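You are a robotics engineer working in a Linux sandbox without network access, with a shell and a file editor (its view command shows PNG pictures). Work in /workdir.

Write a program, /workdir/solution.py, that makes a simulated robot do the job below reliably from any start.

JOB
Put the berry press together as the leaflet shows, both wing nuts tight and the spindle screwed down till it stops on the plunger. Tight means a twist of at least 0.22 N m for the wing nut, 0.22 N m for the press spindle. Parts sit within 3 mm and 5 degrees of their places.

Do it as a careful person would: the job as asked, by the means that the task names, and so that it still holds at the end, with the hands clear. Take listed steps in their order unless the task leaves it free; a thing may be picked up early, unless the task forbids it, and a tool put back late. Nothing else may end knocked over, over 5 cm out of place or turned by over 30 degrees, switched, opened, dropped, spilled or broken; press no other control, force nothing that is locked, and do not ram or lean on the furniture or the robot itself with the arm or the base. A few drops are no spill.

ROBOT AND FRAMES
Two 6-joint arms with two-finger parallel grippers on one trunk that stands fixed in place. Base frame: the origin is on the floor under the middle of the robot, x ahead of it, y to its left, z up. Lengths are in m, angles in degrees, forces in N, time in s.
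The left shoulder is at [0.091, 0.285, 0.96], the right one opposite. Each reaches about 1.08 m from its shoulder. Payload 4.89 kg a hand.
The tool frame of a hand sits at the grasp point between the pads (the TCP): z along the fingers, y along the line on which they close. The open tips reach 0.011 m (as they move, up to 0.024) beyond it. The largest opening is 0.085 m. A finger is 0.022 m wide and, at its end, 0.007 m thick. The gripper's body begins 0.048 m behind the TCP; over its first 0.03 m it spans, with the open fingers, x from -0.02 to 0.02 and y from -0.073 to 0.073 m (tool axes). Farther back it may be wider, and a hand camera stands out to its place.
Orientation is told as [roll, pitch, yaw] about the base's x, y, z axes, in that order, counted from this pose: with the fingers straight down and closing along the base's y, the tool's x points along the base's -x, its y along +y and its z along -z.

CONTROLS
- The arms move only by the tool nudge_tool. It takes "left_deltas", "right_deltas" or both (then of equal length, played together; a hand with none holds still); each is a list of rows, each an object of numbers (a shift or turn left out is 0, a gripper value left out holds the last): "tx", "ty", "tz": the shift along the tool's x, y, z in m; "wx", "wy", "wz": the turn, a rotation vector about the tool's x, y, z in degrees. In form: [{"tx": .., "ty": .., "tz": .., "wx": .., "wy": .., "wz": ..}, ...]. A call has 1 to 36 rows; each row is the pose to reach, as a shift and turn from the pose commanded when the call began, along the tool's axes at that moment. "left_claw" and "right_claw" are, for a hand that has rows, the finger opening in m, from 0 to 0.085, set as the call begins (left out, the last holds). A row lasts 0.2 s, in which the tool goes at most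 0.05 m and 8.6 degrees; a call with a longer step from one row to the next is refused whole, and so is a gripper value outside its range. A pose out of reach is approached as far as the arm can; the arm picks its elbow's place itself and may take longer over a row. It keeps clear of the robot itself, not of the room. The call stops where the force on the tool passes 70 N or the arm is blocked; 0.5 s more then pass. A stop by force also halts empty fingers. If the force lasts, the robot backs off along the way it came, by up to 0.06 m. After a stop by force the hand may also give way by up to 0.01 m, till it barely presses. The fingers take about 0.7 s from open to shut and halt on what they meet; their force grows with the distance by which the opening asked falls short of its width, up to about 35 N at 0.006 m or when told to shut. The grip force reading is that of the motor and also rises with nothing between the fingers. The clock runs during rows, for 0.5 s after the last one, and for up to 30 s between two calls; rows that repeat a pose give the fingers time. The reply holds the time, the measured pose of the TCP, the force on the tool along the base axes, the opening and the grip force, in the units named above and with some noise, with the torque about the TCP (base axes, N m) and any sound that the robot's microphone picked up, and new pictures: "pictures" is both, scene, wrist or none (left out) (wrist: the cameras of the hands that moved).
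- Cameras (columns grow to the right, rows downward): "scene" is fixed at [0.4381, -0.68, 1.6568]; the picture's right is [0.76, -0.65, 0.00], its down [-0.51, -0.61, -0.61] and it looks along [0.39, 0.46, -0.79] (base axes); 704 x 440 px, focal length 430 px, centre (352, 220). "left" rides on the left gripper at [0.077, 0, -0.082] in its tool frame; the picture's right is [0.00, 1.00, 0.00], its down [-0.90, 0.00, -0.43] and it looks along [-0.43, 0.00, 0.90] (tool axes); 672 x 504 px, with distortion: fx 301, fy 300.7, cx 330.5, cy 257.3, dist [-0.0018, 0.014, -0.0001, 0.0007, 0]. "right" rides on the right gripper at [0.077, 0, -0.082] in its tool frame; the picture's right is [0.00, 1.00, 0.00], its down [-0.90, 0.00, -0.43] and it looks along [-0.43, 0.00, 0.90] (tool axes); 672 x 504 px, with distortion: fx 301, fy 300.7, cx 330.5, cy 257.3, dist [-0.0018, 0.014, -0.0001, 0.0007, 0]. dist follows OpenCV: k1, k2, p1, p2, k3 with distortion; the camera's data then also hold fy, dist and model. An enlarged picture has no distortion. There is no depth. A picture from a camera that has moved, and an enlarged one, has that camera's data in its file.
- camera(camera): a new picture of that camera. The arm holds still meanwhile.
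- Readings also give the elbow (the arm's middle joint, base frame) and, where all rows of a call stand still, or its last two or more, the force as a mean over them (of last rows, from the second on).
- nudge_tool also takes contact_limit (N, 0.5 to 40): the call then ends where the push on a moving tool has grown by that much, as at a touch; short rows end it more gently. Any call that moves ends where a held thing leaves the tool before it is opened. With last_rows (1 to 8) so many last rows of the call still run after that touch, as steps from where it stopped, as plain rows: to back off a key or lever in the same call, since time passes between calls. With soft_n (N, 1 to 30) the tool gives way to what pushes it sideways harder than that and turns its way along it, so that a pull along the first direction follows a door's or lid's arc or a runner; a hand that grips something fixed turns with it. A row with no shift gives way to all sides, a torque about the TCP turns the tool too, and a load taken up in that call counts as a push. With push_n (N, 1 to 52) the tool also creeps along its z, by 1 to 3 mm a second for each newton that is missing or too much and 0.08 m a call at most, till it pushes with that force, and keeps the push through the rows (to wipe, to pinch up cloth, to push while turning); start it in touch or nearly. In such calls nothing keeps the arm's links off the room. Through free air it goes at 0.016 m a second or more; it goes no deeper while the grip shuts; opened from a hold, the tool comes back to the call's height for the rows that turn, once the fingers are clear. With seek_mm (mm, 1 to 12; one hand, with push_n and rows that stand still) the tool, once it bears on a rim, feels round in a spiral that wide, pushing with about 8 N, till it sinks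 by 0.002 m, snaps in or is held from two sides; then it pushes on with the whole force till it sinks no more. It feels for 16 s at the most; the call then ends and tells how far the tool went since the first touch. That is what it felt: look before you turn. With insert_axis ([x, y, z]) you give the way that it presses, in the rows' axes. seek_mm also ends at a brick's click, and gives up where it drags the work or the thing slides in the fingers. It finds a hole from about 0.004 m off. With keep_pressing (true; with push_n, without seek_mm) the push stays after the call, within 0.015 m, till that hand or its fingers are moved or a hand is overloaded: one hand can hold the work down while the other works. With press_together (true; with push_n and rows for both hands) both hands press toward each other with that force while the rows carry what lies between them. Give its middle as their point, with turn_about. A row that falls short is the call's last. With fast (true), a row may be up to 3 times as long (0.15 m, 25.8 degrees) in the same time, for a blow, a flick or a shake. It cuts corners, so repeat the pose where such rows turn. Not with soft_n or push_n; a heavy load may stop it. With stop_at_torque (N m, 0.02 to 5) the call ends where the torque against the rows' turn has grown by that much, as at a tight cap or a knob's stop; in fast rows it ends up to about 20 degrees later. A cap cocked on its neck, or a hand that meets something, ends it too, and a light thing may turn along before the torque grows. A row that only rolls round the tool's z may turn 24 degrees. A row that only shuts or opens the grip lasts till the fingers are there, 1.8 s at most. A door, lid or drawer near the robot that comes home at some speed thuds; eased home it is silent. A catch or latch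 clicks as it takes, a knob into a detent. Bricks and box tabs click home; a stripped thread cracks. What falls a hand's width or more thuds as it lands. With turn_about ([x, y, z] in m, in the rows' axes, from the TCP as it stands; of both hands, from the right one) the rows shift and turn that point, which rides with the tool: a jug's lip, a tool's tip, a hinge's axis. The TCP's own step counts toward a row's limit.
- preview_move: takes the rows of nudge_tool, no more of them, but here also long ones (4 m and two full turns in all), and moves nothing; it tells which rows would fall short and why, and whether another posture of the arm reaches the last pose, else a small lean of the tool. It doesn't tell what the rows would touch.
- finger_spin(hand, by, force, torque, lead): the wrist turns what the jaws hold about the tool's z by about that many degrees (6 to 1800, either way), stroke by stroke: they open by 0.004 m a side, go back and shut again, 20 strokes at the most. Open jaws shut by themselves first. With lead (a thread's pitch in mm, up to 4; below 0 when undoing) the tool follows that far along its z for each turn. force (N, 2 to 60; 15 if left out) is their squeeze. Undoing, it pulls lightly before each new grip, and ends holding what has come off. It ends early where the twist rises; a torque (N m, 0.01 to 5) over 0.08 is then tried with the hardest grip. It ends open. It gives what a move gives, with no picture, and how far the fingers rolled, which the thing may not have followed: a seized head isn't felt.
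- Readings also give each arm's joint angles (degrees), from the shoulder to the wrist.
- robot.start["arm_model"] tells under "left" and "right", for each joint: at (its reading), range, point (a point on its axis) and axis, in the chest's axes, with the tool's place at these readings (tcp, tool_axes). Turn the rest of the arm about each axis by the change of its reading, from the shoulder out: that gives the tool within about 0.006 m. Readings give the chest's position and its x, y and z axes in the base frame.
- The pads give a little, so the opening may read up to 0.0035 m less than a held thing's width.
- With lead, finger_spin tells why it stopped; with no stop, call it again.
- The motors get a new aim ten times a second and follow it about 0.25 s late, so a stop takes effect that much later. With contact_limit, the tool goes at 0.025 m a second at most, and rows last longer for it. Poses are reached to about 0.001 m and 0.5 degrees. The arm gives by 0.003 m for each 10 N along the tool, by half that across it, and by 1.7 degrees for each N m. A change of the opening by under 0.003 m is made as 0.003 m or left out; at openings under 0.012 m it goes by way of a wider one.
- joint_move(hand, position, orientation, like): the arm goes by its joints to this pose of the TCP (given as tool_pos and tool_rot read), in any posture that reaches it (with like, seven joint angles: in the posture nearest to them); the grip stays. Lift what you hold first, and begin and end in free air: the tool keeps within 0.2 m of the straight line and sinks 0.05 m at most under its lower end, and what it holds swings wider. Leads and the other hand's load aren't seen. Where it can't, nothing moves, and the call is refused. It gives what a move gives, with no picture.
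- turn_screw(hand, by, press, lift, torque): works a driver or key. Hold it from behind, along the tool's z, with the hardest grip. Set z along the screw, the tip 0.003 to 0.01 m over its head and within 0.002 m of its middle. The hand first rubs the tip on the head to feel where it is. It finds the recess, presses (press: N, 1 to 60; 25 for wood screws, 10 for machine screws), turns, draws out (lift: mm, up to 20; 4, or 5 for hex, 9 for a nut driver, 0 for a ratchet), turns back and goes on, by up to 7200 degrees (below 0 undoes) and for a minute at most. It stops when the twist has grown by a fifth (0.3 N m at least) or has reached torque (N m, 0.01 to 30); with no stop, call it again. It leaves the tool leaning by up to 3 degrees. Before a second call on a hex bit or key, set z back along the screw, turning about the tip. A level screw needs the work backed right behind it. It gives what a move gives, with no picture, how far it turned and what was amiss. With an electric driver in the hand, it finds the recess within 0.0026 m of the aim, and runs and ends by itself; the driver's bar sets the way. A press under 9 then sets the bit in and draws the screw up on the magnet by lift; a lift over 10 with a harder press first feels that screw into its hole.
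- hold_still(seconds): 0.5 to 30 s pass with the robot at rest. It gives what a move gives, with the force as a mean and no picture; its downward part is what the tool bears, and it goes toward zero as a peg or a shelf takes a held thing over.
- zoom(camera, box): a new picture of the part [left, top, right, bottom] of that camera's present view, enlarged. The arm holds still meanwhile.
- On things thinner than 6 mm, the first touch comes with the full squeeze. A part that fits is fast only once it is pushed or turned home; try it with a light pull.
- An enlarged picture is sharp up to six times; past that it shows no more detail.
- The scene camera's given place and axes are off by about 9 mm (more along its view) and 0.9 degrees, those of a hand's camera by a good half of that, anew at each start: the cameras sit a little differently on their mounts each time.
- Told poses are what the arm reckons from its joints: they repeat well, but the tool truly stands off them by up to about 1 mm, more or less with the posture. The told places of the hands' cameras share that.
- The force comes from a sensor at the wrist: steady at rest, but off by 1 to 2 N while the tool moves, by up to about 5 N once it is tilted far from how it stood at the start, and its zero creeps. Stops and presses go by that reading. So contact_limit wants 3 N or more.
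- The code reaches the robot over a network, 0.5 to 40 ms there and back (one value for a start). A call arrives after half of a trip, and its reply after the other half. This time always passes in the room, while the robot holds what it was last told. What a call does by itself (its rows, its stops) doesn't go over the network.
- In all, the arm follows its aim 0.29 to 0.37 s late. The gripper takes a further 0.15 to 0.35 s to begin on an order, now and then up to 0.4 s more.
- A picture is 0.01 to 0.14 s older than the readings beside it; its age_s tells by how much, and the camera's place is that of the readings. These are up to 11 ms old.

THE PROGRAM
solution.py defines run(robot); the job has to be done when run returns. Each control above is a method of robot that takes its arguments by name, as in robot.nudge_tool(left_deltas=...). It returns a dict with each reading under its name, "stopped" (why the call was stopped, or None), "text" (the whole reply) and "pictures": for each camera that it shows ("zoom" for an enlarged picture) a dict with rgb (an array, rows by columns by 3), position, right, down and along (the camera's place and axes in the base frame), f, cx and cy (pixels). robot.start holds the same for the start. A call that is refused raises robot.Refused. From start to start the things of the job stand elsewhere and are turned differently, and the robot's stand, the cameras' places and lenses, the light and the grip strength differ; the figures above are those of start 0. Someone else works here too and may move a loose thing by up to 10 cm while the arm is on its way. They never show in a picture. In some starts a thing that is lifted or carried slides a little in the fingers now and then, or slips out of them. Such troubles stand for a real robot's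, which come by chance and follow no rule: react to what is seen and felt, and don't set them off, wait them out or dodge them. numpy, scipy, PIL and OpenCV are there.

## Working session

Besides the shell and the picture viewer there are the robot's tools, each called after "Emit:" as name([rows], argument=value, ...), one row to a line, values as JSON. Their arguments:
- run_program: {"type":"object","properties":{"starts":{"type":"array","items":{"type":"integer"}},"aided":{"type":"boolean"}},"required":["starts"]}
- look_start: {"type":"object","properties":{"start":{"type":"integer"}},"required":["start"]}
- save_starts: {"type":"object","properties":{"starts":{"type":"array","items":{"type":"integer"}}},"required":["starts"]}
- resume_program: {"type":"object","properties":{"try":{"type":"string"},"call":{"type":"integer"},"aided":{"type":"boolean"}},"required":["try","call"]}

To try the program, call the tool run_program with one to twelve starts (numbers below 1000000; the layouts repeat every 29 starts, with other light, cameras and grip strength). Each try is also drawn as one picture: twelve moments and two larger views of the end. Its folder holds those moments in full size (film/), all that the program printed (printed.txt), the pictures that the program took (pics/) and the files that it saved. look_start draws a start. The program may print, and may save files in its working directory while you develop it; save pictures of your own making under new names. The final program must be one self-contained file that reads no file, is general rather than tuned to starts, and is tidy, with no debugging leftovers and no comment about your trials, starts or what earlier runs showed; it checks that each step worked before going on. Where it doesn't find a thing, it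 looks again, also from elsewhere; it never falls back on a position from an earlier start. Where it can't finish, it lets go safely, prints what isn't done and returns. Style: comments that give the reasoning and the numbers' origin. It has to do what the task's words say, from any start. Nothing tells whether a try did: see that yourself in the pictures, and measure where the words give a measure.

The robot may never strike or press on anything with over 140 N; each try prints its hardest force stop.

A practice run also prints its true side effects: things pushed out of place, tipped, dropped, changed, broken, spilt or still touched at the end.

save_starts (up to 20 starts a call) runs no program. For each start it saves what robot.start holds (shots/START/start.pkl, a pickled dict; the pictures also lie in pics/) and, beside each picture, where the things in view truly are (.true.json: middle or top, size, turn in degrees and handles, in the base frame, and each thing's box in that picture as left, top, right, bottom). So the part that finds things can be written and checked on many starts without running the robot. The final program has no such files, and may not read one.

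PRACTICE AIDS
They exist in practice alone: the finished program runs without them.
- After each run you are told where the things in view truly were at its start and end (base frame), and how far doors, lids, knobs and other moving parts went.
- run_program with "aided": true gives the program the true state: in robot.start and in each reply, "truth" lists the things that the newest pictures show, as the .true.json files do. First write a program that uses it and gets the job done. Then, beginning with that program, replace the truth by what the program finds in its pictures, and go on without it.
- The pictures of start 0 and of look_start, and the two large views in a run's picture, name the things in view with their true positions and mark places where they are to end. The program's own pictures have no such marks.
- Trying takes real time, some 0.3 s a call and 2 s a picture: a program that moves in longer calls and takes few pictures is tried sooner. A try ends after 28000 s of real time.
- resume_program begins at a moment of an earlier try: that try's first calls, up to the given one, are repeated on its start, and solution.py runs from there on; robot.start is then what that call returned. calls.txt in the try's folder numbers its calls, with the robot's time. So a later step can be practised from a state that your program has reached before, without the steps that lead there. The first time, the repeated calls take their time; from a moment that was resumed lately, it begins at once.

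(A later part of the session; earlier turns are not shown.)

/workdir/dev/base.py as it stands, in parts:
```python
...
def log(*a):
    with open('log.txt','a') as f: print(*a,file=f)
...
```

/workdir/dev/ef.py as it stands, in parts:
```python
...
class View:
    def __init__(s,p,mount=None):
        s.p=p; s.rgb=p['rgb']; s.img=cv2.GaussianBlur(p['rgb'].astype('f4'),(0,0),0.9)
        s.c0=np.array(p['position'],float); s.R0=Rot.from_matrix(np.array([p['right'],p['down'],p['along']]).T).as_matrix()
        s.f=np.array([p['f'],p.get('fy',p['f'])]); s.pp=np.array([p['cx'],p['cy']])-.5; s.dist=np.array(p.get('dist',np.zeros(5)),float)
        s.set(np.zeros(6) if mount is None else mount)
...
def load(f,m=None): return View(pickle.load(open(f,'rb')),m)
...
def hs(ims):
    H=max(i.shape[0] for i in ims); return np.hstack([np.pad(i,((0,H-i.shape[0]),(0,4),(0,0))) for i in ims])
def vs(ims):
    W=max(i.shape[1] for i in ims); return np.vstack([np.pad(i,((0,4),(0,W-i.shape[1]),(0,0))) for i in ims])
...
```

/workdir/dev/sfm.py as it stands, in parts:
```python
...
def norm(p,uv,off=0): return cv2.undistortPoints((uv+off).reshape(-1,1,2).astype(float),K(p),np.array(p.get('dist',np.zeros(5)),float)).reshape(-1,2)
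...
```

View /workdir/v/a.png

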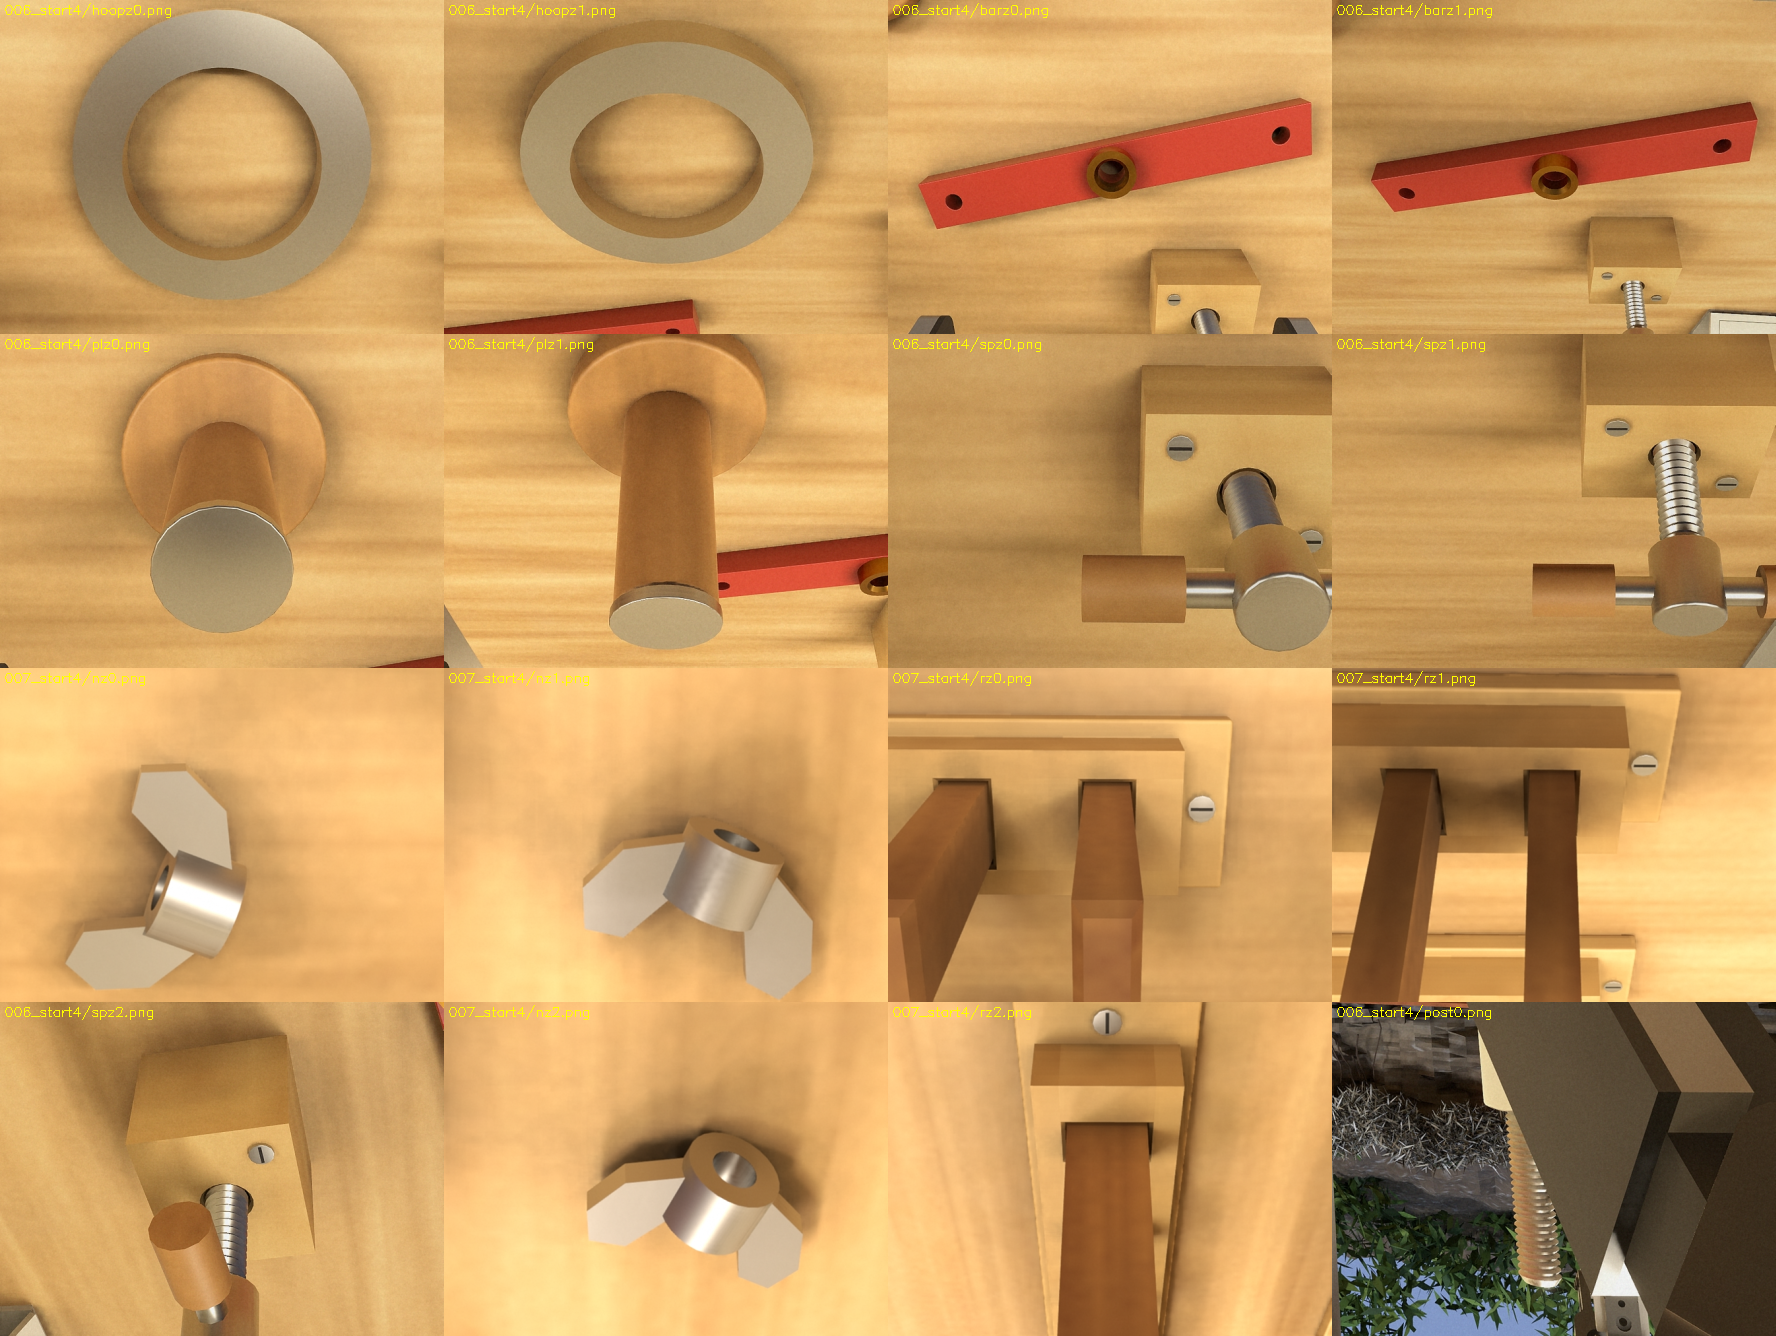

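```bash
mkdir -p /workdir/src; cd /workdir; cat > src/p1_geo.py <<'E'
"""Assembles the berry press in the leaflet's order: staves, top hoop, plunger, crossbar, wing nuts, spindle.

All parts are found with the hand cameras: first by colour, then by fitting a solid model of the part to its
edges. The right hand builds; the left hand brings it what lies beyond its reach. Units are m, N and degrees.
"""
from functools import lru_cache
from itertools import product

import cv2
import numpy as np
from scipy.optimize import least_squares
from scipy.spatial.transform import Rotation

MM = 0.001
X, Y, UP = np.eye(3)


class Trouble(Exception):
    """A step has failed and could not be put right."""


# ------------------------------------------------------------------------------------------------ poses and solids

def unit(v):
    return v / (np.linalg.norm(v, axis=-1, keepdims=True) + 1e-12)


def wrap(angle, period=360.0):
    return (angle + period / 2) % period - period / 2


def pose(at=(0, 0, 0), turn=(0, 0, 0)):
    """A 4 x 4 pose from a place and a rotation vector or matrix."""
    T = np.eye(4)
    T[:3, :3] = turn if np.ndim(turn) == 2 else Rotation.from_rotvec(turn, degrees=True).as_matrix()
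    T[:3, 3] = at
    return T


def spin(angle):
    return pose(turn=angle * UP)


def shifted(T, by):
    return pose(T[:3, 3] + by, T[:3, :3])


def inv(T):
    return pose(-T[:3, :3].T @ T[:3, 3], T[:3, :3].T)


def carry(T, points):
    return np.asarray(points) @ T[:3, :3].T + T[:3, 3]


def rotvec(T):
    return Rotation.from_matrix(T[:3, :3]).as_rotvec(degrees=True)


def bearing(v):
    return np.degrees(np.arctan2(v[1], v[0]))


def toward(angle):
    return np.array([np.cos(np.radians(angle)), np.sin(np.radians(angle)), 0.0])


def angle_between(a, b):
    return np.degrees(np.arccos(np.clip(unit(a) @ unit(b), -1, 1)))


def flat_distance(a, b):
    return np.linalg.norm(np.asarray(a)[..., :2] - np.asarray(b)[..., :2], axis=-1)


DOWN = pose(turn=180 * Y)                                   # the tool at roll, pitch and yaw 0
ALONG_X = pose(turn=np.array([Y, UP, X]).T)                 # lays a prism along x; its outline is then (y, z)
ALONG_Y = pose(turn=np.array([X, UP, -Y]).T)                # lays a prism along y; its outline is then (x, z)


class Solid:
    """A convex prism, given in mm. It yields the edges that a camera sees, hides what is behind it and is an obstacle.

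    A bore only lends its two rims to the picture, and a solid that is not `seen` lends nothing.
    """

    def __init__(self, outline, low, high, place=np.eye(4), bore=False, seen=True):
        flat = np.array(outline, float) * MM
        sides = np.roll(flat, -1, 0) - flat
        if sides[0, 0] * sides[1, 1] < sides[0, 1] * sides[1, 0]:
            flat = flat[::-1]
            sides = np.roll(flat, -1, 0) - flat
        n = len(flat)
        foot, top = (np.c_[flat, np.full(n, z * MM)] for z in (low, high))
        normals = np.vstack([unit(np.c_[sides[:, 1], -sides[:, 0], np.zeros(n)]), -UP, UP])
        edges = []                                          # rows: point, direction, the two faces, is it a crease
        for i in range(n):
            j = (i + 1) % n
            lines = [(foot[i], foot[j], n, 1), (top[i], top[j], n + 1, 1)]
            for a, b, other, crease in lines + ([] if bore else [(foot[j], top[j], j, n < 12)]):
                count = int(np.clip(np.linalg.norm(b - a) / (1.5 * MM), 1, 14 + np.linalg.norm(b - a) / (12 * MM)))
                edges += [np.r_[a + (b - a) * (k + .5) / count, unit(b - a), i, other, crease] for k in range(count)]
        edges = np.array(edges)
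        self.bore, self.seen = bore, seen and True
        self.corners = carry(place, np.vstack([foot, top]))
        self.normals = normals @ place[:3, :3].T
        self.offsets = (self.corners @ self.normals.T).max(0)
        self.points, self.tangents = carry(place, edges[:, :3]), edges[:, 3:6] @ place[:3, :3].T
        self.faces, self.crease = edges[:, 6:8].astype(int), edges[:, 8] > 0
        self.low, self.high = self.corners.min(0), self.corners.max(0)

    def edges(self, eye):
        """Points and directions of the creases and the outline that face the eye."""
        front = (self.normals @ eye - self.offsets > 0)[self.faces]
        keep = front[:, 1] if self.bore else np.where(self.crease, front.any(1), front[:, 0] != front[:, 1])
        return self.points[keep], self.tangents[keep]

    def hides(self, points, eye, grow):
        """Whether the line from each point to the eye passes through the solid, grown by `grow`."""
        start = points @ self.normals.T - self.offsets - grow
        end = self.normals @ eye - self.offsets - grow
        cut = start / np.where(abs(start - end) < 1e-12, 1e-12, start - end)
        enter = np.where(start > 0, np.where(end > 0, 2.0, cut), 0.0).max(1)
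        leave = np.where((start <= 0) & (end > 0), cut, 1.0).min(1)
        return enter < leave

    def gap(self, points):
        return (points @ self.normals.T - self.offsets).max(1)


def block(x, y, z, **more):
    """A box; a single number is a full size about zero, a pair a range."""
    (x0, x1), (y0, y1), (z0, z1) = (r if np.ndim(r) else (-r / 2, r / 2) for r in (x, y, z))
    return Solid([(x0, y0), (x1, y0), (x1, y1), (x0, y1)], z0, z1, **more)


def rod(radius, low, high, x=0.0, **more):
    count = 24 if radius < 10 else 48 if radius < 50 else 72
    a = np.arange(count) * 2 * np.pi / count
    return Solid(np.c_[x + radius * np.cos(a), radius * np.sin(a)], low, high, **more)


def hidden(points, eye, things, grow):
    """Which points lie behind any of the things, given as pairs of solids and pose."""
    out = np.zeros(len(points), bool)
    for solids, T in things:
        local, local_eye = carry(inv(T), points), carry(inv(T), eye)
        for solid in solids:
            if not solid.bore:
                out |= solid.hides(local, local_eye, grow)
    return out


def least_gap(points, radii, things):
    """The smallest gap between some balls and the things; gaps over 30 mm all count the same."""
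    least = 30 * MM
    for solids, T in things:
        local = carry(inv(T), points)
        low, high = local + (radii + least)[:, None], local - (radii + least)[:, None]
        for solid in solids:
            near = ((low > solid.low) & (high < solid.high)).all(1)
            if near.any() and not solid.bore:
                least = min(least, (solid.gap(local[near]) - radii[near]).min())
    return least


E
cat > src/p2_parts.py <<'E'
# ------------------------------------------------------------------------------------------------ the parts
# Sizes in mm, triangulated from hand camera pictures. A part's frame lies in the middle of its underside.

POST_X = 97                         # the posts, and the crossbar's holes, from the middle
RING_TOP, PAN_FLOOR, SHOULDER, POST_TOP = 62, 40, 180, 212          # heights over the table
SOCKET_RADIUS = 56.6
RACK_FLOOR, RACK_TOP, SLOT_PITCH = 8, 26, 38
STAVE_LENGTH, HOOP_HEIGHT, PLUNGER_HEIGHT, SPINDLE_LENGTH = 100, 15, 116, 96
BAR_HEIGHT, BOSS_TOP = 14, 26
NUT_RADIUS, NUT_SPAN, WING_TIP = 9, 44, 16.4

WING = [(8.5, 2.5), (17.9, 7.4), (21.95, 16.4), (18.95, 23.3), (12, 22.4), (7.5, 13.5)]
POSTS = [rod(r, low, high, x=side * POST_X) for side in (1, -1)
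         for r, low, high in ((8, PAN_FLOOR, SHOULDER), (4, SHOULDER, POST_TOP))]
PAN = [rod(118, 0, 57), rod(70, 57, RING_TOP), block(20, (-148, -110), (10, 50))] + POSTS
STAVE = [block(12, 22, (0, STAVE_LENGTH - 2)), block(8, 18, (STAVE_LENGTH - 2, STAVE_LENGTH))]
RACK = [block(5 * SLOT_PITCH + 39, 40, (0, RACK_TOP)), block(5 * SLOT_PITCH + 68, 50, (0, RACK_FLOOR))]
HOOP = [rod(70.2, 0, HOOP_HEIGHT), rod(46, 0, HOOP_HEIGHT, bore=True)]
PLUNGER = [rod(44, 0, 16), rod(18.5, 16, PLUNGER_HEIGHT - 6), rod(20, PLUNGER_HEIGHT - 6, PLUNGER_HEIGHT)]
BAR = [block(228, 30, (0, BAR_HEIGHT)), rod(14, BAR_HEIGHT, BOSS_TOP)] + \
      [rod(5, 0, BAR_HEIGHT, x=side * POST_X, bore=True) for side in (1, -1)]
NUT = [rod(NUT_RADIUS, 0, 14.5), rod(4.3, 0, 14.5, bore=True)] + \
      [Solid(np.array(WING) * [side, 1], -3, 3, place=ALONG_Y) for side in (1, -1)]
HANDLE = pose([0, 0, (SPINDLE_LENGTH - 9) * MM]) @ ALONG_X
SPINDLE = [rod(7, 0, SPINDLE_LENGTH - 24), rod(11, SPINDLE_LENGTH - 24, SPINDLE_LENGTH),
           rod(4, -21, 21, place=HANDLE), rod(7.5, 21, 46, place=HANDLE), rod(7.5, -46, -21, place=HANDLE)]
SPINDLE_FOOT = 9                    # the spindle's tip over the table as it stands in its block
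SPINDLE_BLOCK = [block(52, 52, (0, 45))]


def tip_reach(opening):
    """How far the fingertips reach beyond the TCP: they swing on links of 57 mm."""
    return 24 * MM - 57 * MM * (1 - np.cos(np.arcsin(max(opening / 2 - 5 * MM, 0) / (57 * MM))))


@lru_cache(maxsize=None)
def gripper(opening_mm):
    """The hand in its tool frame: pads, pad carriers, links, palm, body, cable box and camera."""
    half, tip = opening_mm / 2, tip_reach(opening_mm * MM) / MM
    elbow = min(61 + half / 2, 74)
    solids = []
    for side in (1, -1):
        link = np.array([(half, tip - 38), (half + 14, tip - 38), (half + 27, tip - 44), (elbow, -64), (elbow, -76),
                         (6, -88)]) * [side, 1]
        solids += [block(22, sorted((side * half, side * (half + 7))), (tip - 38, tip)),
                   block(19, sorted((side * (half + 7), side * (half + 14))), (tip - 45, tip - 7)),
                   Solid(cv2.convexHull(link.astype('f4'))[:, 0], -19, 19, place=ALONG_X)]
    return solids + [block(40, 86, (-100, -48)), rod(38, -190, -98), block((-56, -30), 36, (-124, -84)),
                     block((62, 101), 32, (-121, -85))]


E
cat > src/p3_view.py <<'E'
# ------------------------------------------------------------------------------------------------ seeing

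class View:
    """One picture of a hand camera, with the hand that shows in it."""

    def __init__(self, picture, hand, mount, wood=None):
        self.rgb, self.hand, self.wood = picture['rgb'], hand, wood
        axes = Rotation.from_matrix(np.array([picture[k] for k in ('right', 'down', 'along')]).T).as_matrix()
        self.told = pose(picture['position'], axes)
        self.focal = np.array([picture['f'], picture.get('fy', picture['f'])])
        self.centre = np.array([picture['cx'], picture['cy']]) - 0.5    # told from the pixel's corner
        self.lens = np.array(picture.get('dist', np.zeros(5)), float)
        # In logarithms, brightness and colour cast are mere offsets.
        logs = np.log(cv2.GaussianBlur(self.rgb.astype('f4'), (0, 0), 0.9) + 6)
        self.colour = np.dstack([logs[..., 0] - logs[..., 1], logs[..., 1] - logs[..., 2], logs[..., 1]])
        self.remount(mount)

    def remount(self, mount):
        """Takes the camera's true seat (shift and turn in its own axes) into account."""
        self.pose = self.told @ pose(mount[:3], mount[3:])
        self.eye = self.pose[:3, 3]

    def pixels(self, points):
        local = (points - self.eye) @ self.pose[:3, :3]
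        depth = np.maximum(local[..., 2], 1e-3)
        x, y = np.clip(local[..., 0] / depth, -3, 3), np.clip(local[..., 1] / depth, -3, 3)
        k1, k2, p1, p2, _ = self.lens
        r2 = x * x + y * y
        gain = 1 + k1 * r2 + k2 * r2 * r2
        return np.stack([x * gain + 2 * p1 * x * y + p2 * (r2 + 2 * x * x),
                         y * gain + 2 * p2 * x * y + p1 * (r2 + 2 * y * y)], -1) * self.focal + self.centre

    def inside(self, pixels):
        return ((pixels > 4) & (pixels < np.array(self.rgb.shape[1::-1]) - 5)).all(-1)

    def pixel_size(self, point):
        return np.linalg.norm(point - self.eye) / self.focal[0]

    def across(self, points, tangents):
        """Where edges lie in the picture, and the direction across them."""
        at = self.pixels(points)
        along = unit(self.pixels(points + 1e-4 * tangents) - at)
        return at, np.stack([along[..., 1], -along[..., 0]], -1)

    def tone(self, name):
        """0 to 1 for each pixel: red paint, bare metal or oak, told by how its hue differs from the table's."""
        red, yellow = (self.colour[..., :2] - self.wood).transpose(2, 0, 1)
        ramp = lambda value, low, high: np.clip((value - low) / (high - low), 0, 1)
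        if name == 'red':
            return ramp(red, 0.35, 0.55)
        if name == 'metal':
            return ramp(-yellow, 0.08, 0.18) * ramp(-red, -0.03, 0.04)
        return ramp(red, 0.05, 0.14) * ramp(-red, -0.5, -0.38)


def sample(image, pixels):
    pixels = pixels.astype('f4')
    return cv2.remap(image, pixels[..., 0], pixels[..., 1], cv2.INTER_LINEAR, borderMode=cv2.BORDER_REPLICATE)


def visible_edges(view, solids, T, others=()):
    """The edges of a part at pose T that show in a view, in the part's frame."""
    eye = carry(inv(T), view.eye)
    points, tangents = (np.vstack(a) for a in zip(*(s.edges(eye) for s in solids if s.seen)))
    keep = ~hidden(points + 0.5 * MM * unit(eye - points), eye, [(solids, np.eye(4))], -0.1 * MM)
    points, tangents = points[keep], tangents[keep]
    world = carry(T, points)
    keep = view.inside(view.pixels(world)) & ~hidden(world, view.eye, [view.hand, *others], 1 * MM)
    return points[keep], tangents[keep]


def seek_edges(view, points, tangents, reach):
    """Looks across each expected edge, `reach` pixels either way, for the clearest step in colour."""
    at, normal = view.across(points, tangents)
    along = np.stack([-normal[:, 1], normal[:, 0]], -1)
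    steps = np.arange(-np.ceil(reach) - 1.5, np.ceil(reach) + 1.6, 0.5)
    line = at[:, None] + steps[:, None] * normal[:, None]
    profile = sum(sample(view.colour, line + k * along[:, None]) for k in (-2, 0, 2)) / 3
    slope = np.linalg.norm((profile[:, 2:] - profile[:, :-2]) * [1.5, 1.5, 1], axis=2)
    steps = steps[1:-1]
    peak = (slope[:, 1:-1] >= slope[:, :-2]) & (slope[:, 1:-1] > slope[:, 2:])
    merit = np.where(peak, np.sqrt(slope[:, 1:-1]) * np.exp(-0.5 * (steps[1:-1] / reach) ** 2), 0)
    best, rows = merit.argmax(1) + 1, np.arange(len(at))
    before, top, after = (slope[rows, best + k] for k in (-1, 0, 1))
    offset = steps[best] + 0.25 * (before - after) / np.minimum(before - 2 * top + after, -1e-9)
    # The grain of the picture makes slopes of up to about 0.012 a pixel.
    return at + normal * offset[:, None], normal, (merit.max(1) > 0) & (top > 0.015)


def nudged(T, step, axes):
    """T shifted and turned about its own origin by six numbers that count along `axes`."""
    return pose(T[:3, 3] + axes @ step[:3], pose(turn=axes @ step[3:6])[:3, :3] @ T[:3, :3])


def fit_edges(views, edges_of, guess, doubt, axes=np.eye(3), reach=2 * MM, mount=None):
    """Fits a pose to the pictures; `doubt` is how far each of its six numbers may be off (0: it is known).

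    With `mount`, the camera's seat is fitted along with it. Gives the pose, the share of the expected edges that
    were found within a pixel of their place, and the seat.
    """
    doubt = np.r_[doubt, np.zeros(6) if mount is None else [4 * MM] * 3 + [0.6] * 3]
    free = np.flatnonzero(doubt)

    def unpack(z):
        step = np.zeros(12)
        step[free] = z * doubt[free]
        if mount is not None:
            for view in views:
                view.remount(mount + step[6:])
        return nudged(guess, step, axes), step[6:]

    def misses(z):
        T, _ = unpack(z)
        return np.concatenate([((view.pixels(carry(T, points)) - found) * normal).sum(1)
                               for view, points, found, normal in matches] + [z])

    z = np.zeros(len(free))
    for share in (1, 0.6, 0.35, 0.2, 0):
        T, _ = unpack(z)
        matches, expected, pixels = [], 0, 2.0
        for view in views:
            points, tangents = edges_of(view, T)
            if len(points):
                pixels = max(2.0, share * reach / view.pixel_size(T[:3, 3]))
                found, normal, clear = seek_edges(view, carry(T, points), tangents @ T[:3, :3].T, pixels)
                matches.append((view, points[clear], found[clear], normal[clear]))
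                expected += len(points)
        if expected < 20:
            return guess, 0.0, mount
        z = least_squares(misses, z, loss='cauchy', f_scale=max(0.6, pixels / 4), max_nfev=8).x
    quality = (abs(misses(z)[:-len(z)]) < 1.2).sum() / expected
    T, step = unpack(z)
    return T, quality, None if mount is None else mount + step


def scan_edges(views, edges_of, guesses, shifts):
    """Tries each guess at each shift and gives the pose whose edges lie best on those of the pictures."""
    grid = np.linalg.norm(shifts[1] - shifts[0])
    scores = np.zeros((len(guesses), len(shifts)))
    for view in views:
        blur = max(0.8, 0.45 * grid / view.pixel_size(guesses[0][:3, 3]))
        soft = cv2.GaussianBlur(view.colour, (0, 0), blur) * np.float32([1.5, 1.5, 1])
        for i, T in enumerate(guesses):
            points, tangents = edges_of(view, T)
            if len(points) < 10:
                continue
            pick = slice(None, None, 1 + len(points) // 250)
            points = carry(T, points[pick])
            _, normal = view.across(points, tangents[pick] @ T[:3, :3].T)
            at, span = view.pixels(points + shifts[:, None]), normal * 1.3 * blur
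            step = np.linalg.norm(sample(soft, at + span) - sample(soft, at - span), axis=2)
            scores[i] += (step / (step + 0.15)).mean(1)         # a faint edge counts nearly as much as a strong one
    i, j = np.unravel_index(scores.argmax(), scores.shape)
    return shifted(guesses[i], shifts[j])


def square(span, step, a=X, b=Y):
    ticks = np.arange(-round(span / step), round(span / step) + 1) * step
    return np.array([s * a + t * b for s in ticks for t in ticks])


def ring_edges(view, T, others=(), sockets=range(12)):
    """The top edges of the pan's twelve-sided ring of sockets: the sharpest mark that the pan has."""
    lines = [((a, t * a, RING_TOP), side * Y) for a, side in ((46.15, 1), (48.3, -1), (64.95, 1), (68.1, -1))
             for t in np.linspace(-.2, .2, 5)]
    lines += [((r, side * 12.8, RING_TOP), -side * X) for r in (54, 57, 60) for side in (1, -1)]
    points, tangents = (np.vstack([carry(spin(30 * k), a) for k in sockets]) for a in zip(*lines))
    world = carry(T, points * MM)
    keep = view.inside(view.pixels(world)) & ~hidden(world, view.eye, [view.hand, (POSTS, T), *others], 1 * MM)
    return points[keep] * MM, tangents[keep]


E
cat > dev/t.py <<'E'
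import sys,pickle,time,glob
exec(''.join(open(f).read() for f in sorted(glob.glob('/workdir/src/p[0-9]*.py'))))
sys.path.insert(0,'/workdir/dev')
np.set_printoptions(precision=2,suppress=True,linewidth=170)
from ef import hs,vs
def toolpose(st,h): return pose(st[h+'_tool_pos'],Rotation.from_euler('xyz',st[h+'_tool_rot'],degrees=True).as_matrix())@DOWN
def loadv(f,mount=np.zeros(6)):
    p=pickle.load(open(f,'rb')); h=p['cam']; st=p['state']
    return View(p,(gripper(round(st[h+'_width']*1000)),toolpose(st,h)),mount)
def draw(v,P,col=(0,255,0),sc=1,im=None):
    if im is None: im=cv2.resize(v.rgb[:,:,::-1],None,fx=sc,fy=sc,interpolation=cv2.INTER_CUBIC)
    for u in (v.pixels(P)+.5)*sc-.5:
        if 0<=u[0]<im.shape[1]-1 and 0<=u[1]<im.shape[0]-1: im[int(round(u[1])),int(round(u[0]))]=col; im[int(round(u[1])),int(round(u[0]))+1]=col
    return im
def show(T): return np.r_[T[:3,3]*1000,rotvec(T)]
E
cat > dev/t1.py <<'E'
exec(open('/workdir/dev/t.py').read())
A='runs/006_start4/';B='runs/007_start4/'
m=np.load(A+'mount.npy'); m[3:]=np.degrees(m[3:]); print(m*[1e3,1e3,1e3,1,1,1])
V=[loadv(A+f'pz{k}.pkl') for k in range(0,13,2)]
t=time.time(); g=pose([.735,-.094,.74],-8*UP)
T,q,mm=fit_edges(V,ring_edges,g,[.005,.005,.003,0,0,2],reach=3*MM,mount=np.zeros(6)); print(show(T),q,mm*[1e3,1e3,1e3,1,1,1],time.time()-t)
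import json
ims=[]
for n,S,g in(('hoopz',HOOP,pose([.68,-.37,.74])),('barz',BAR,pose([.84,-.46,.74],-78*UP)),('plz',PLUNGER,pose([.72,-.59,.74])),('spz',SPINDLE,pose([.93,-.40,.749],90*UP))):
    V=[loadv(A+f'{n}{k}.pkl',m) for k in range(3)]
    e=lambda v,T:visible_edges(v,S,T,[(SPINDLE_BLOCK,pose([.93,-.4,.74]))] if n=='spz' else [])
    t=time.time(); g=scan_edges(V,e,[g@spin(a) for a in(-2,0,2)],square(.012,.0015)); t1=time.time()
    T,q,_=fit_edges(V,e,g,[.003,.003,.001,0,0,2]); print(n,show(g),show(T),q,t1-t,time.time()-t1)
    ims.append(hs([draw(v,carry(T,e(v,T)[0])) for v in V]))
cv2.imwrite('v/a.png',vs(ims))
E
python dev/t1.py
```

```text
[ 0.06 -0.6  -2.24 -0.28 -0.34 -0.08]
[734.91 -96.07 740.24   0.     0.    -8.6 ] 0.6747930082796688 [ 4.91 -2.01 -2.35 -0.59 -0.91 -0.16] 0.3318023681640625
hoopz [ 680. -367.  740.    0.    0.    2.] [ 679.1  -367.85  739.68    0.      0.      9.76] 0.4630911188004614 0.0684053897857666 0.09820055961608887
barz [ 847.5 -458.5  740.     0.     0.   -78. ] [ 846.53 -458.39  740.46    0.      0.    -78.24] 0.6810673443456162 0.04900693893432617 0.06279850006103516
plz [ 726.  -588.5  740.     0.     0.    -2. ] [ 725.49 -588.15  739.38    0.      0.    -42.4 ] 0.5523704520396913 0.05199241638183594 0.07679367065429688
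spz [ 931.5 -401.5  749.     0.     0.    88. ] [ 931.34 -401.94  748.95    0.      0.     88.85] 0.5917525773195876 0.05691814422607422 0.0736856460571289
```

View /workdir/v/a.png

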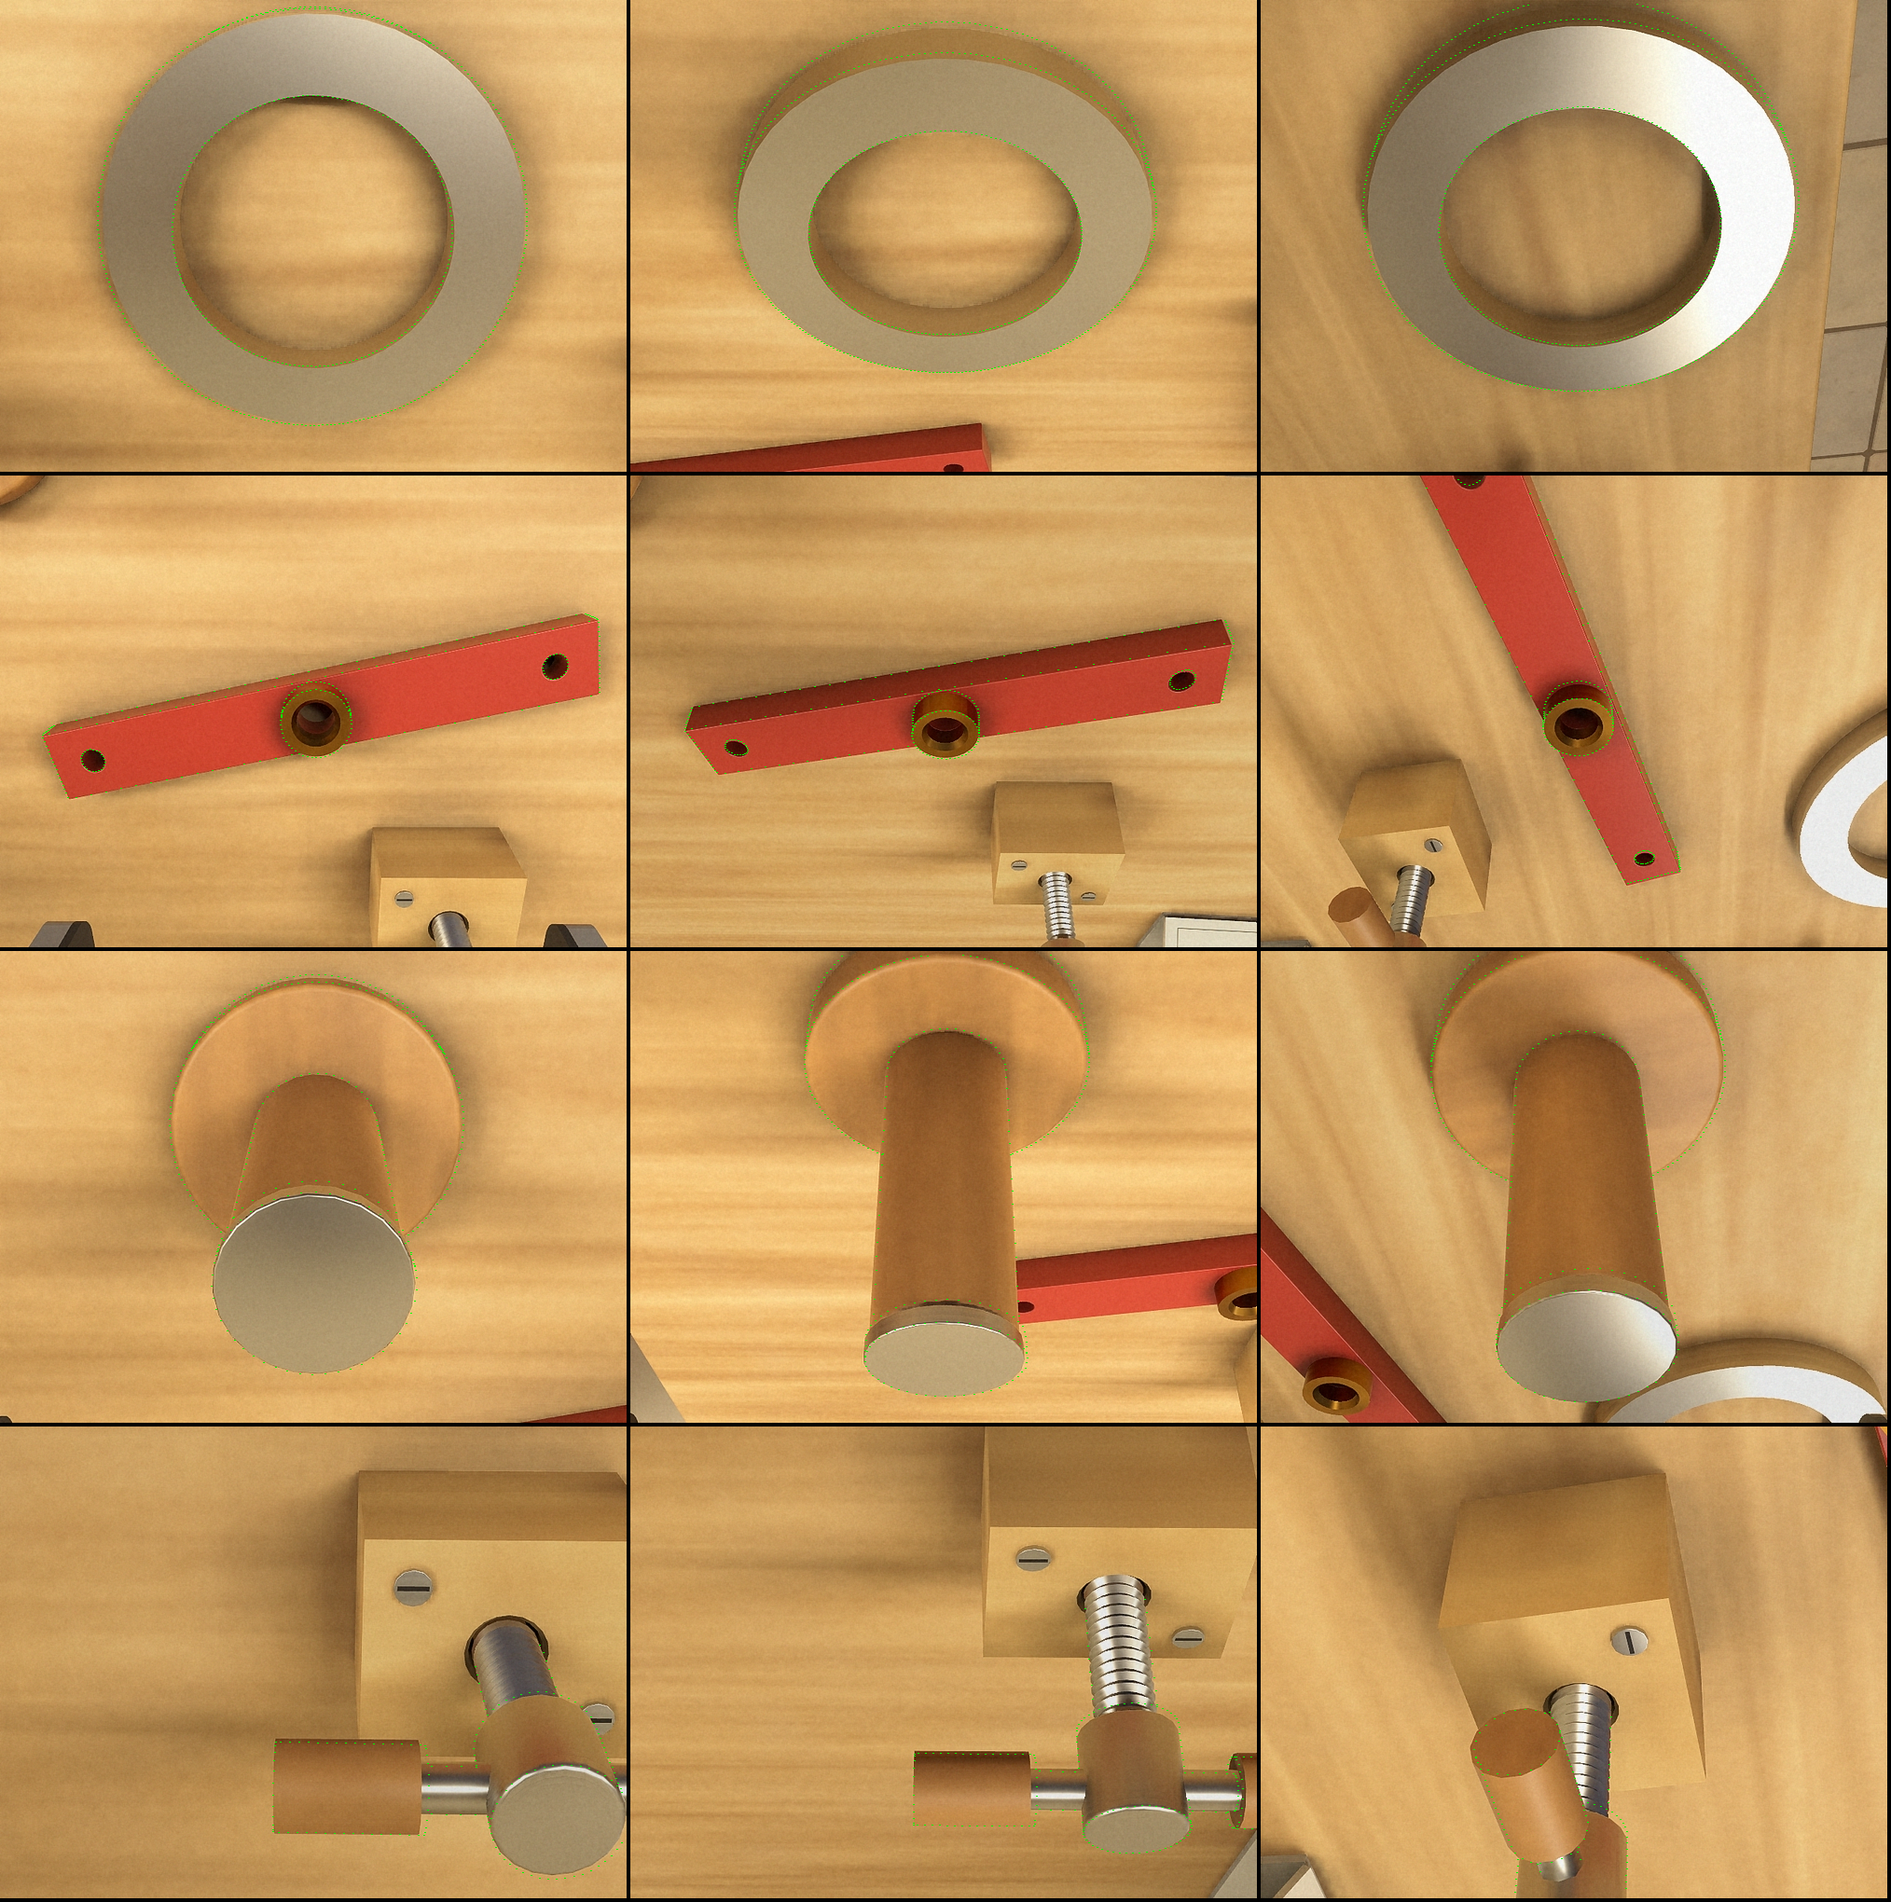

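```bash
cd /workdir; python - <<'E'
import re
s=open('src/p3_view.py').read()
s=s.replace('''def seek_edges(view, points, tangents, reach):
    """Looks across each expected edge, `reach` pixels either way, for the clearest step in colour."""''','''def seek_edges(view, points, tangents, reach, signed):
    """Looks across each expected edge, `reach` pixels either way, for the clearest step in colour.

    If `signed`, only a step counts that is brighter on the right of the edge's direction, seen from above.
    """''')
s=s.replace('''    slope = np.linalg.norm((profile[:, 2:] - profile[:, :-2]) * [1.5, 1.5, 1], axis=2)
''','''    change = profile[:, 2:] - profile[:, :-2]
    slope = np.maximum(-change @ [1, 0, 1], 0) if signed else np.linalg.norm(change * [1.5, 1.5, 1], axis=2)
''')
s=s.replace("tangents @ T[:3, :3].T, pixels)","tangents @ T[:3, :3].T, pixels, signed)")
s=s.replace("reach=2 * MM, mount=None):","reach=2 * MM, mount=None, signed=False):")
open('src/p3_view.py','w').write(s)
E
cat > dev/t1.py <<'E'
exec(open('/workdir/dev/t.py').read())
A='runs/006_start4/';B='runs/007_start4/'
m=np.load(A+'mount.npy'); m[3:]=np.degrees(m[3:]); print(m*[1e3,1e3,1e3,1,1,1])
for ks in(range(13),range(0,13,2),range(1,13,2)):
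  V=[loadv(A+f'pz{k}.pkl') for k in ks]
  t=time.time(); g=pose([.735,-.094,.74],-8*UP)
  T,q,mm=fit_edges(V,ring_edges,g,[.005,.005,.003,0,0,2],reach=4*MM,mount=np.zeros(6),signed=True); print(show(T),q,mm*[1e3,1e3,1e3,1,1,1],time.time()-t)
def tune(name,V,build,p,g,doubt,others=()):
    def ev(p,g):
        S=build(*p); e=lambda v,T:visible_edges(v,S,T,others)
        T,q,_=fit_edges(V,e,g,doubt,reach=1*MM); sc=[]
        for v in V:
            P,D=e(v,T); P=carry(T,P); f,n,c=seek_edges(v,P,D@T[:3,:3].T,3,False); sc.append(np.exp(-(((v.pixels(P)-f)*n).sum(1)/1.2)**2)*c)
        return np.concatenate(sc).mean(),T,q
    p=np.array(p,float); best,g,q=ev(p,g)
    for st in(1,.5,.25,.12):
      for rep in range(2):
        for i in range(len(p)):
            for d in(st,-st):
                while True:
                    r=p.copy(); r[i]+=d; s,T,qq=ev(r,g)
                    if s>best+1e-3: best,p,g,q=s,r,T,qq
                    else: break
    print(name,p,round(best,2),round(q,2),show(g)); return g,build(*p)
L=lambda n,D=A,m=m:[loadv(D+f'{n}{k}.pkl',m) for k in range(3)]
tune('hoop',L('hoopz'),lambda a,b,h:[rod(a,0,h),rod(b,0,h,bore=True)],[69,45.5,15],pose([.679,-.367,.74]),[.003,.003,0,0,0,0])
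tune('bar',L('barz'),lambda l,w,h,r,t,hr,px,br:[block(l,w,(0,h)),rod(r,h,t),rod(br,h,t,bore=True)]+[rod(hr,0,h,x=s*px,bore=True) for s in(1,-1)],[228,30,14,14,26,5,97,10],pose([.8465,-.4584,.74],-78.2*UP),[.003,.003,0,0,0,2])
tune('pl',L('plz'),lambda a,h,b,c,h2,h3:[rod(a,0,h),rod(b,h,h2),rod(c,h2,h3)],[44,16,18.5,20,111,116],pose([.7255,-.588,.74]),[.003,.003,0,0,0,0])
def sp(a,b,h,hz,r,r2,i,o):
    H=pose([0,0,hz*MM])@ALONG_X
    return [rod(a,0,h),rod(b,h,96),rod(r,-i,i,place=H),rod(r2,i,o,place=H),rod(r2,-o,-i,place=H)]
tune('sp',L('spz'),sp,[7,11,72,87,4,7.5,22,46],pose([.9313,-.402,.749],90*UP),[.003,.003,0.001,0,0,2],[(SPINDLE_BLOCK,pose([.93,-.4,.74]))])
E
python dev/t1.py
```

```text
[ 0.06 -0.6  -2.24 -0.28 -0.34 -0.08]
[734.66 -97.95 740.46   0.     0.    -8.53] 0.949748743718593 [ 0.05 -0.61 -2.31 -0.28 -0.33 -0.09] 0.4105949401855469
[734.64 -97.91 740.57   0.     0.    -8.55] 0.9489420423183073 [-0.58 -0.06 -2.39 -0.18 -0.22 -0.03] 0.2581357955932617
[734.69 -98.03 740.09   0.     0.    -8.54] 0.9524073049252906 [ 0.18 -1.07 -2.02 -0.35 -0.36 -0.1 ] 0.20296192169189453
hoop [68.87 46.12 15.5 ] 0.75 0.91 [ 679.02 -367.61  740.      0.      0.      0.  ]
bar [226.    29.5   15.87  13.75  26.     4.75  96.5    9.5 ] 0.83 0.97 [ 846.2  -458.33  740.      0.      0.    -78.25]
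pl [ 43.38  15.5   18.75  19.75 110.75 115.5 ] 0.68 0.82 [ 725.54 -588.2   740.      0.      0.      0.  ]
sp [ 6.87 10.87 73.62 87.13  3.74  7.5  21.88 45.75] 0.66 0.79 [ 931.05 -402.08  749.09    0.      0.     89.14]
```

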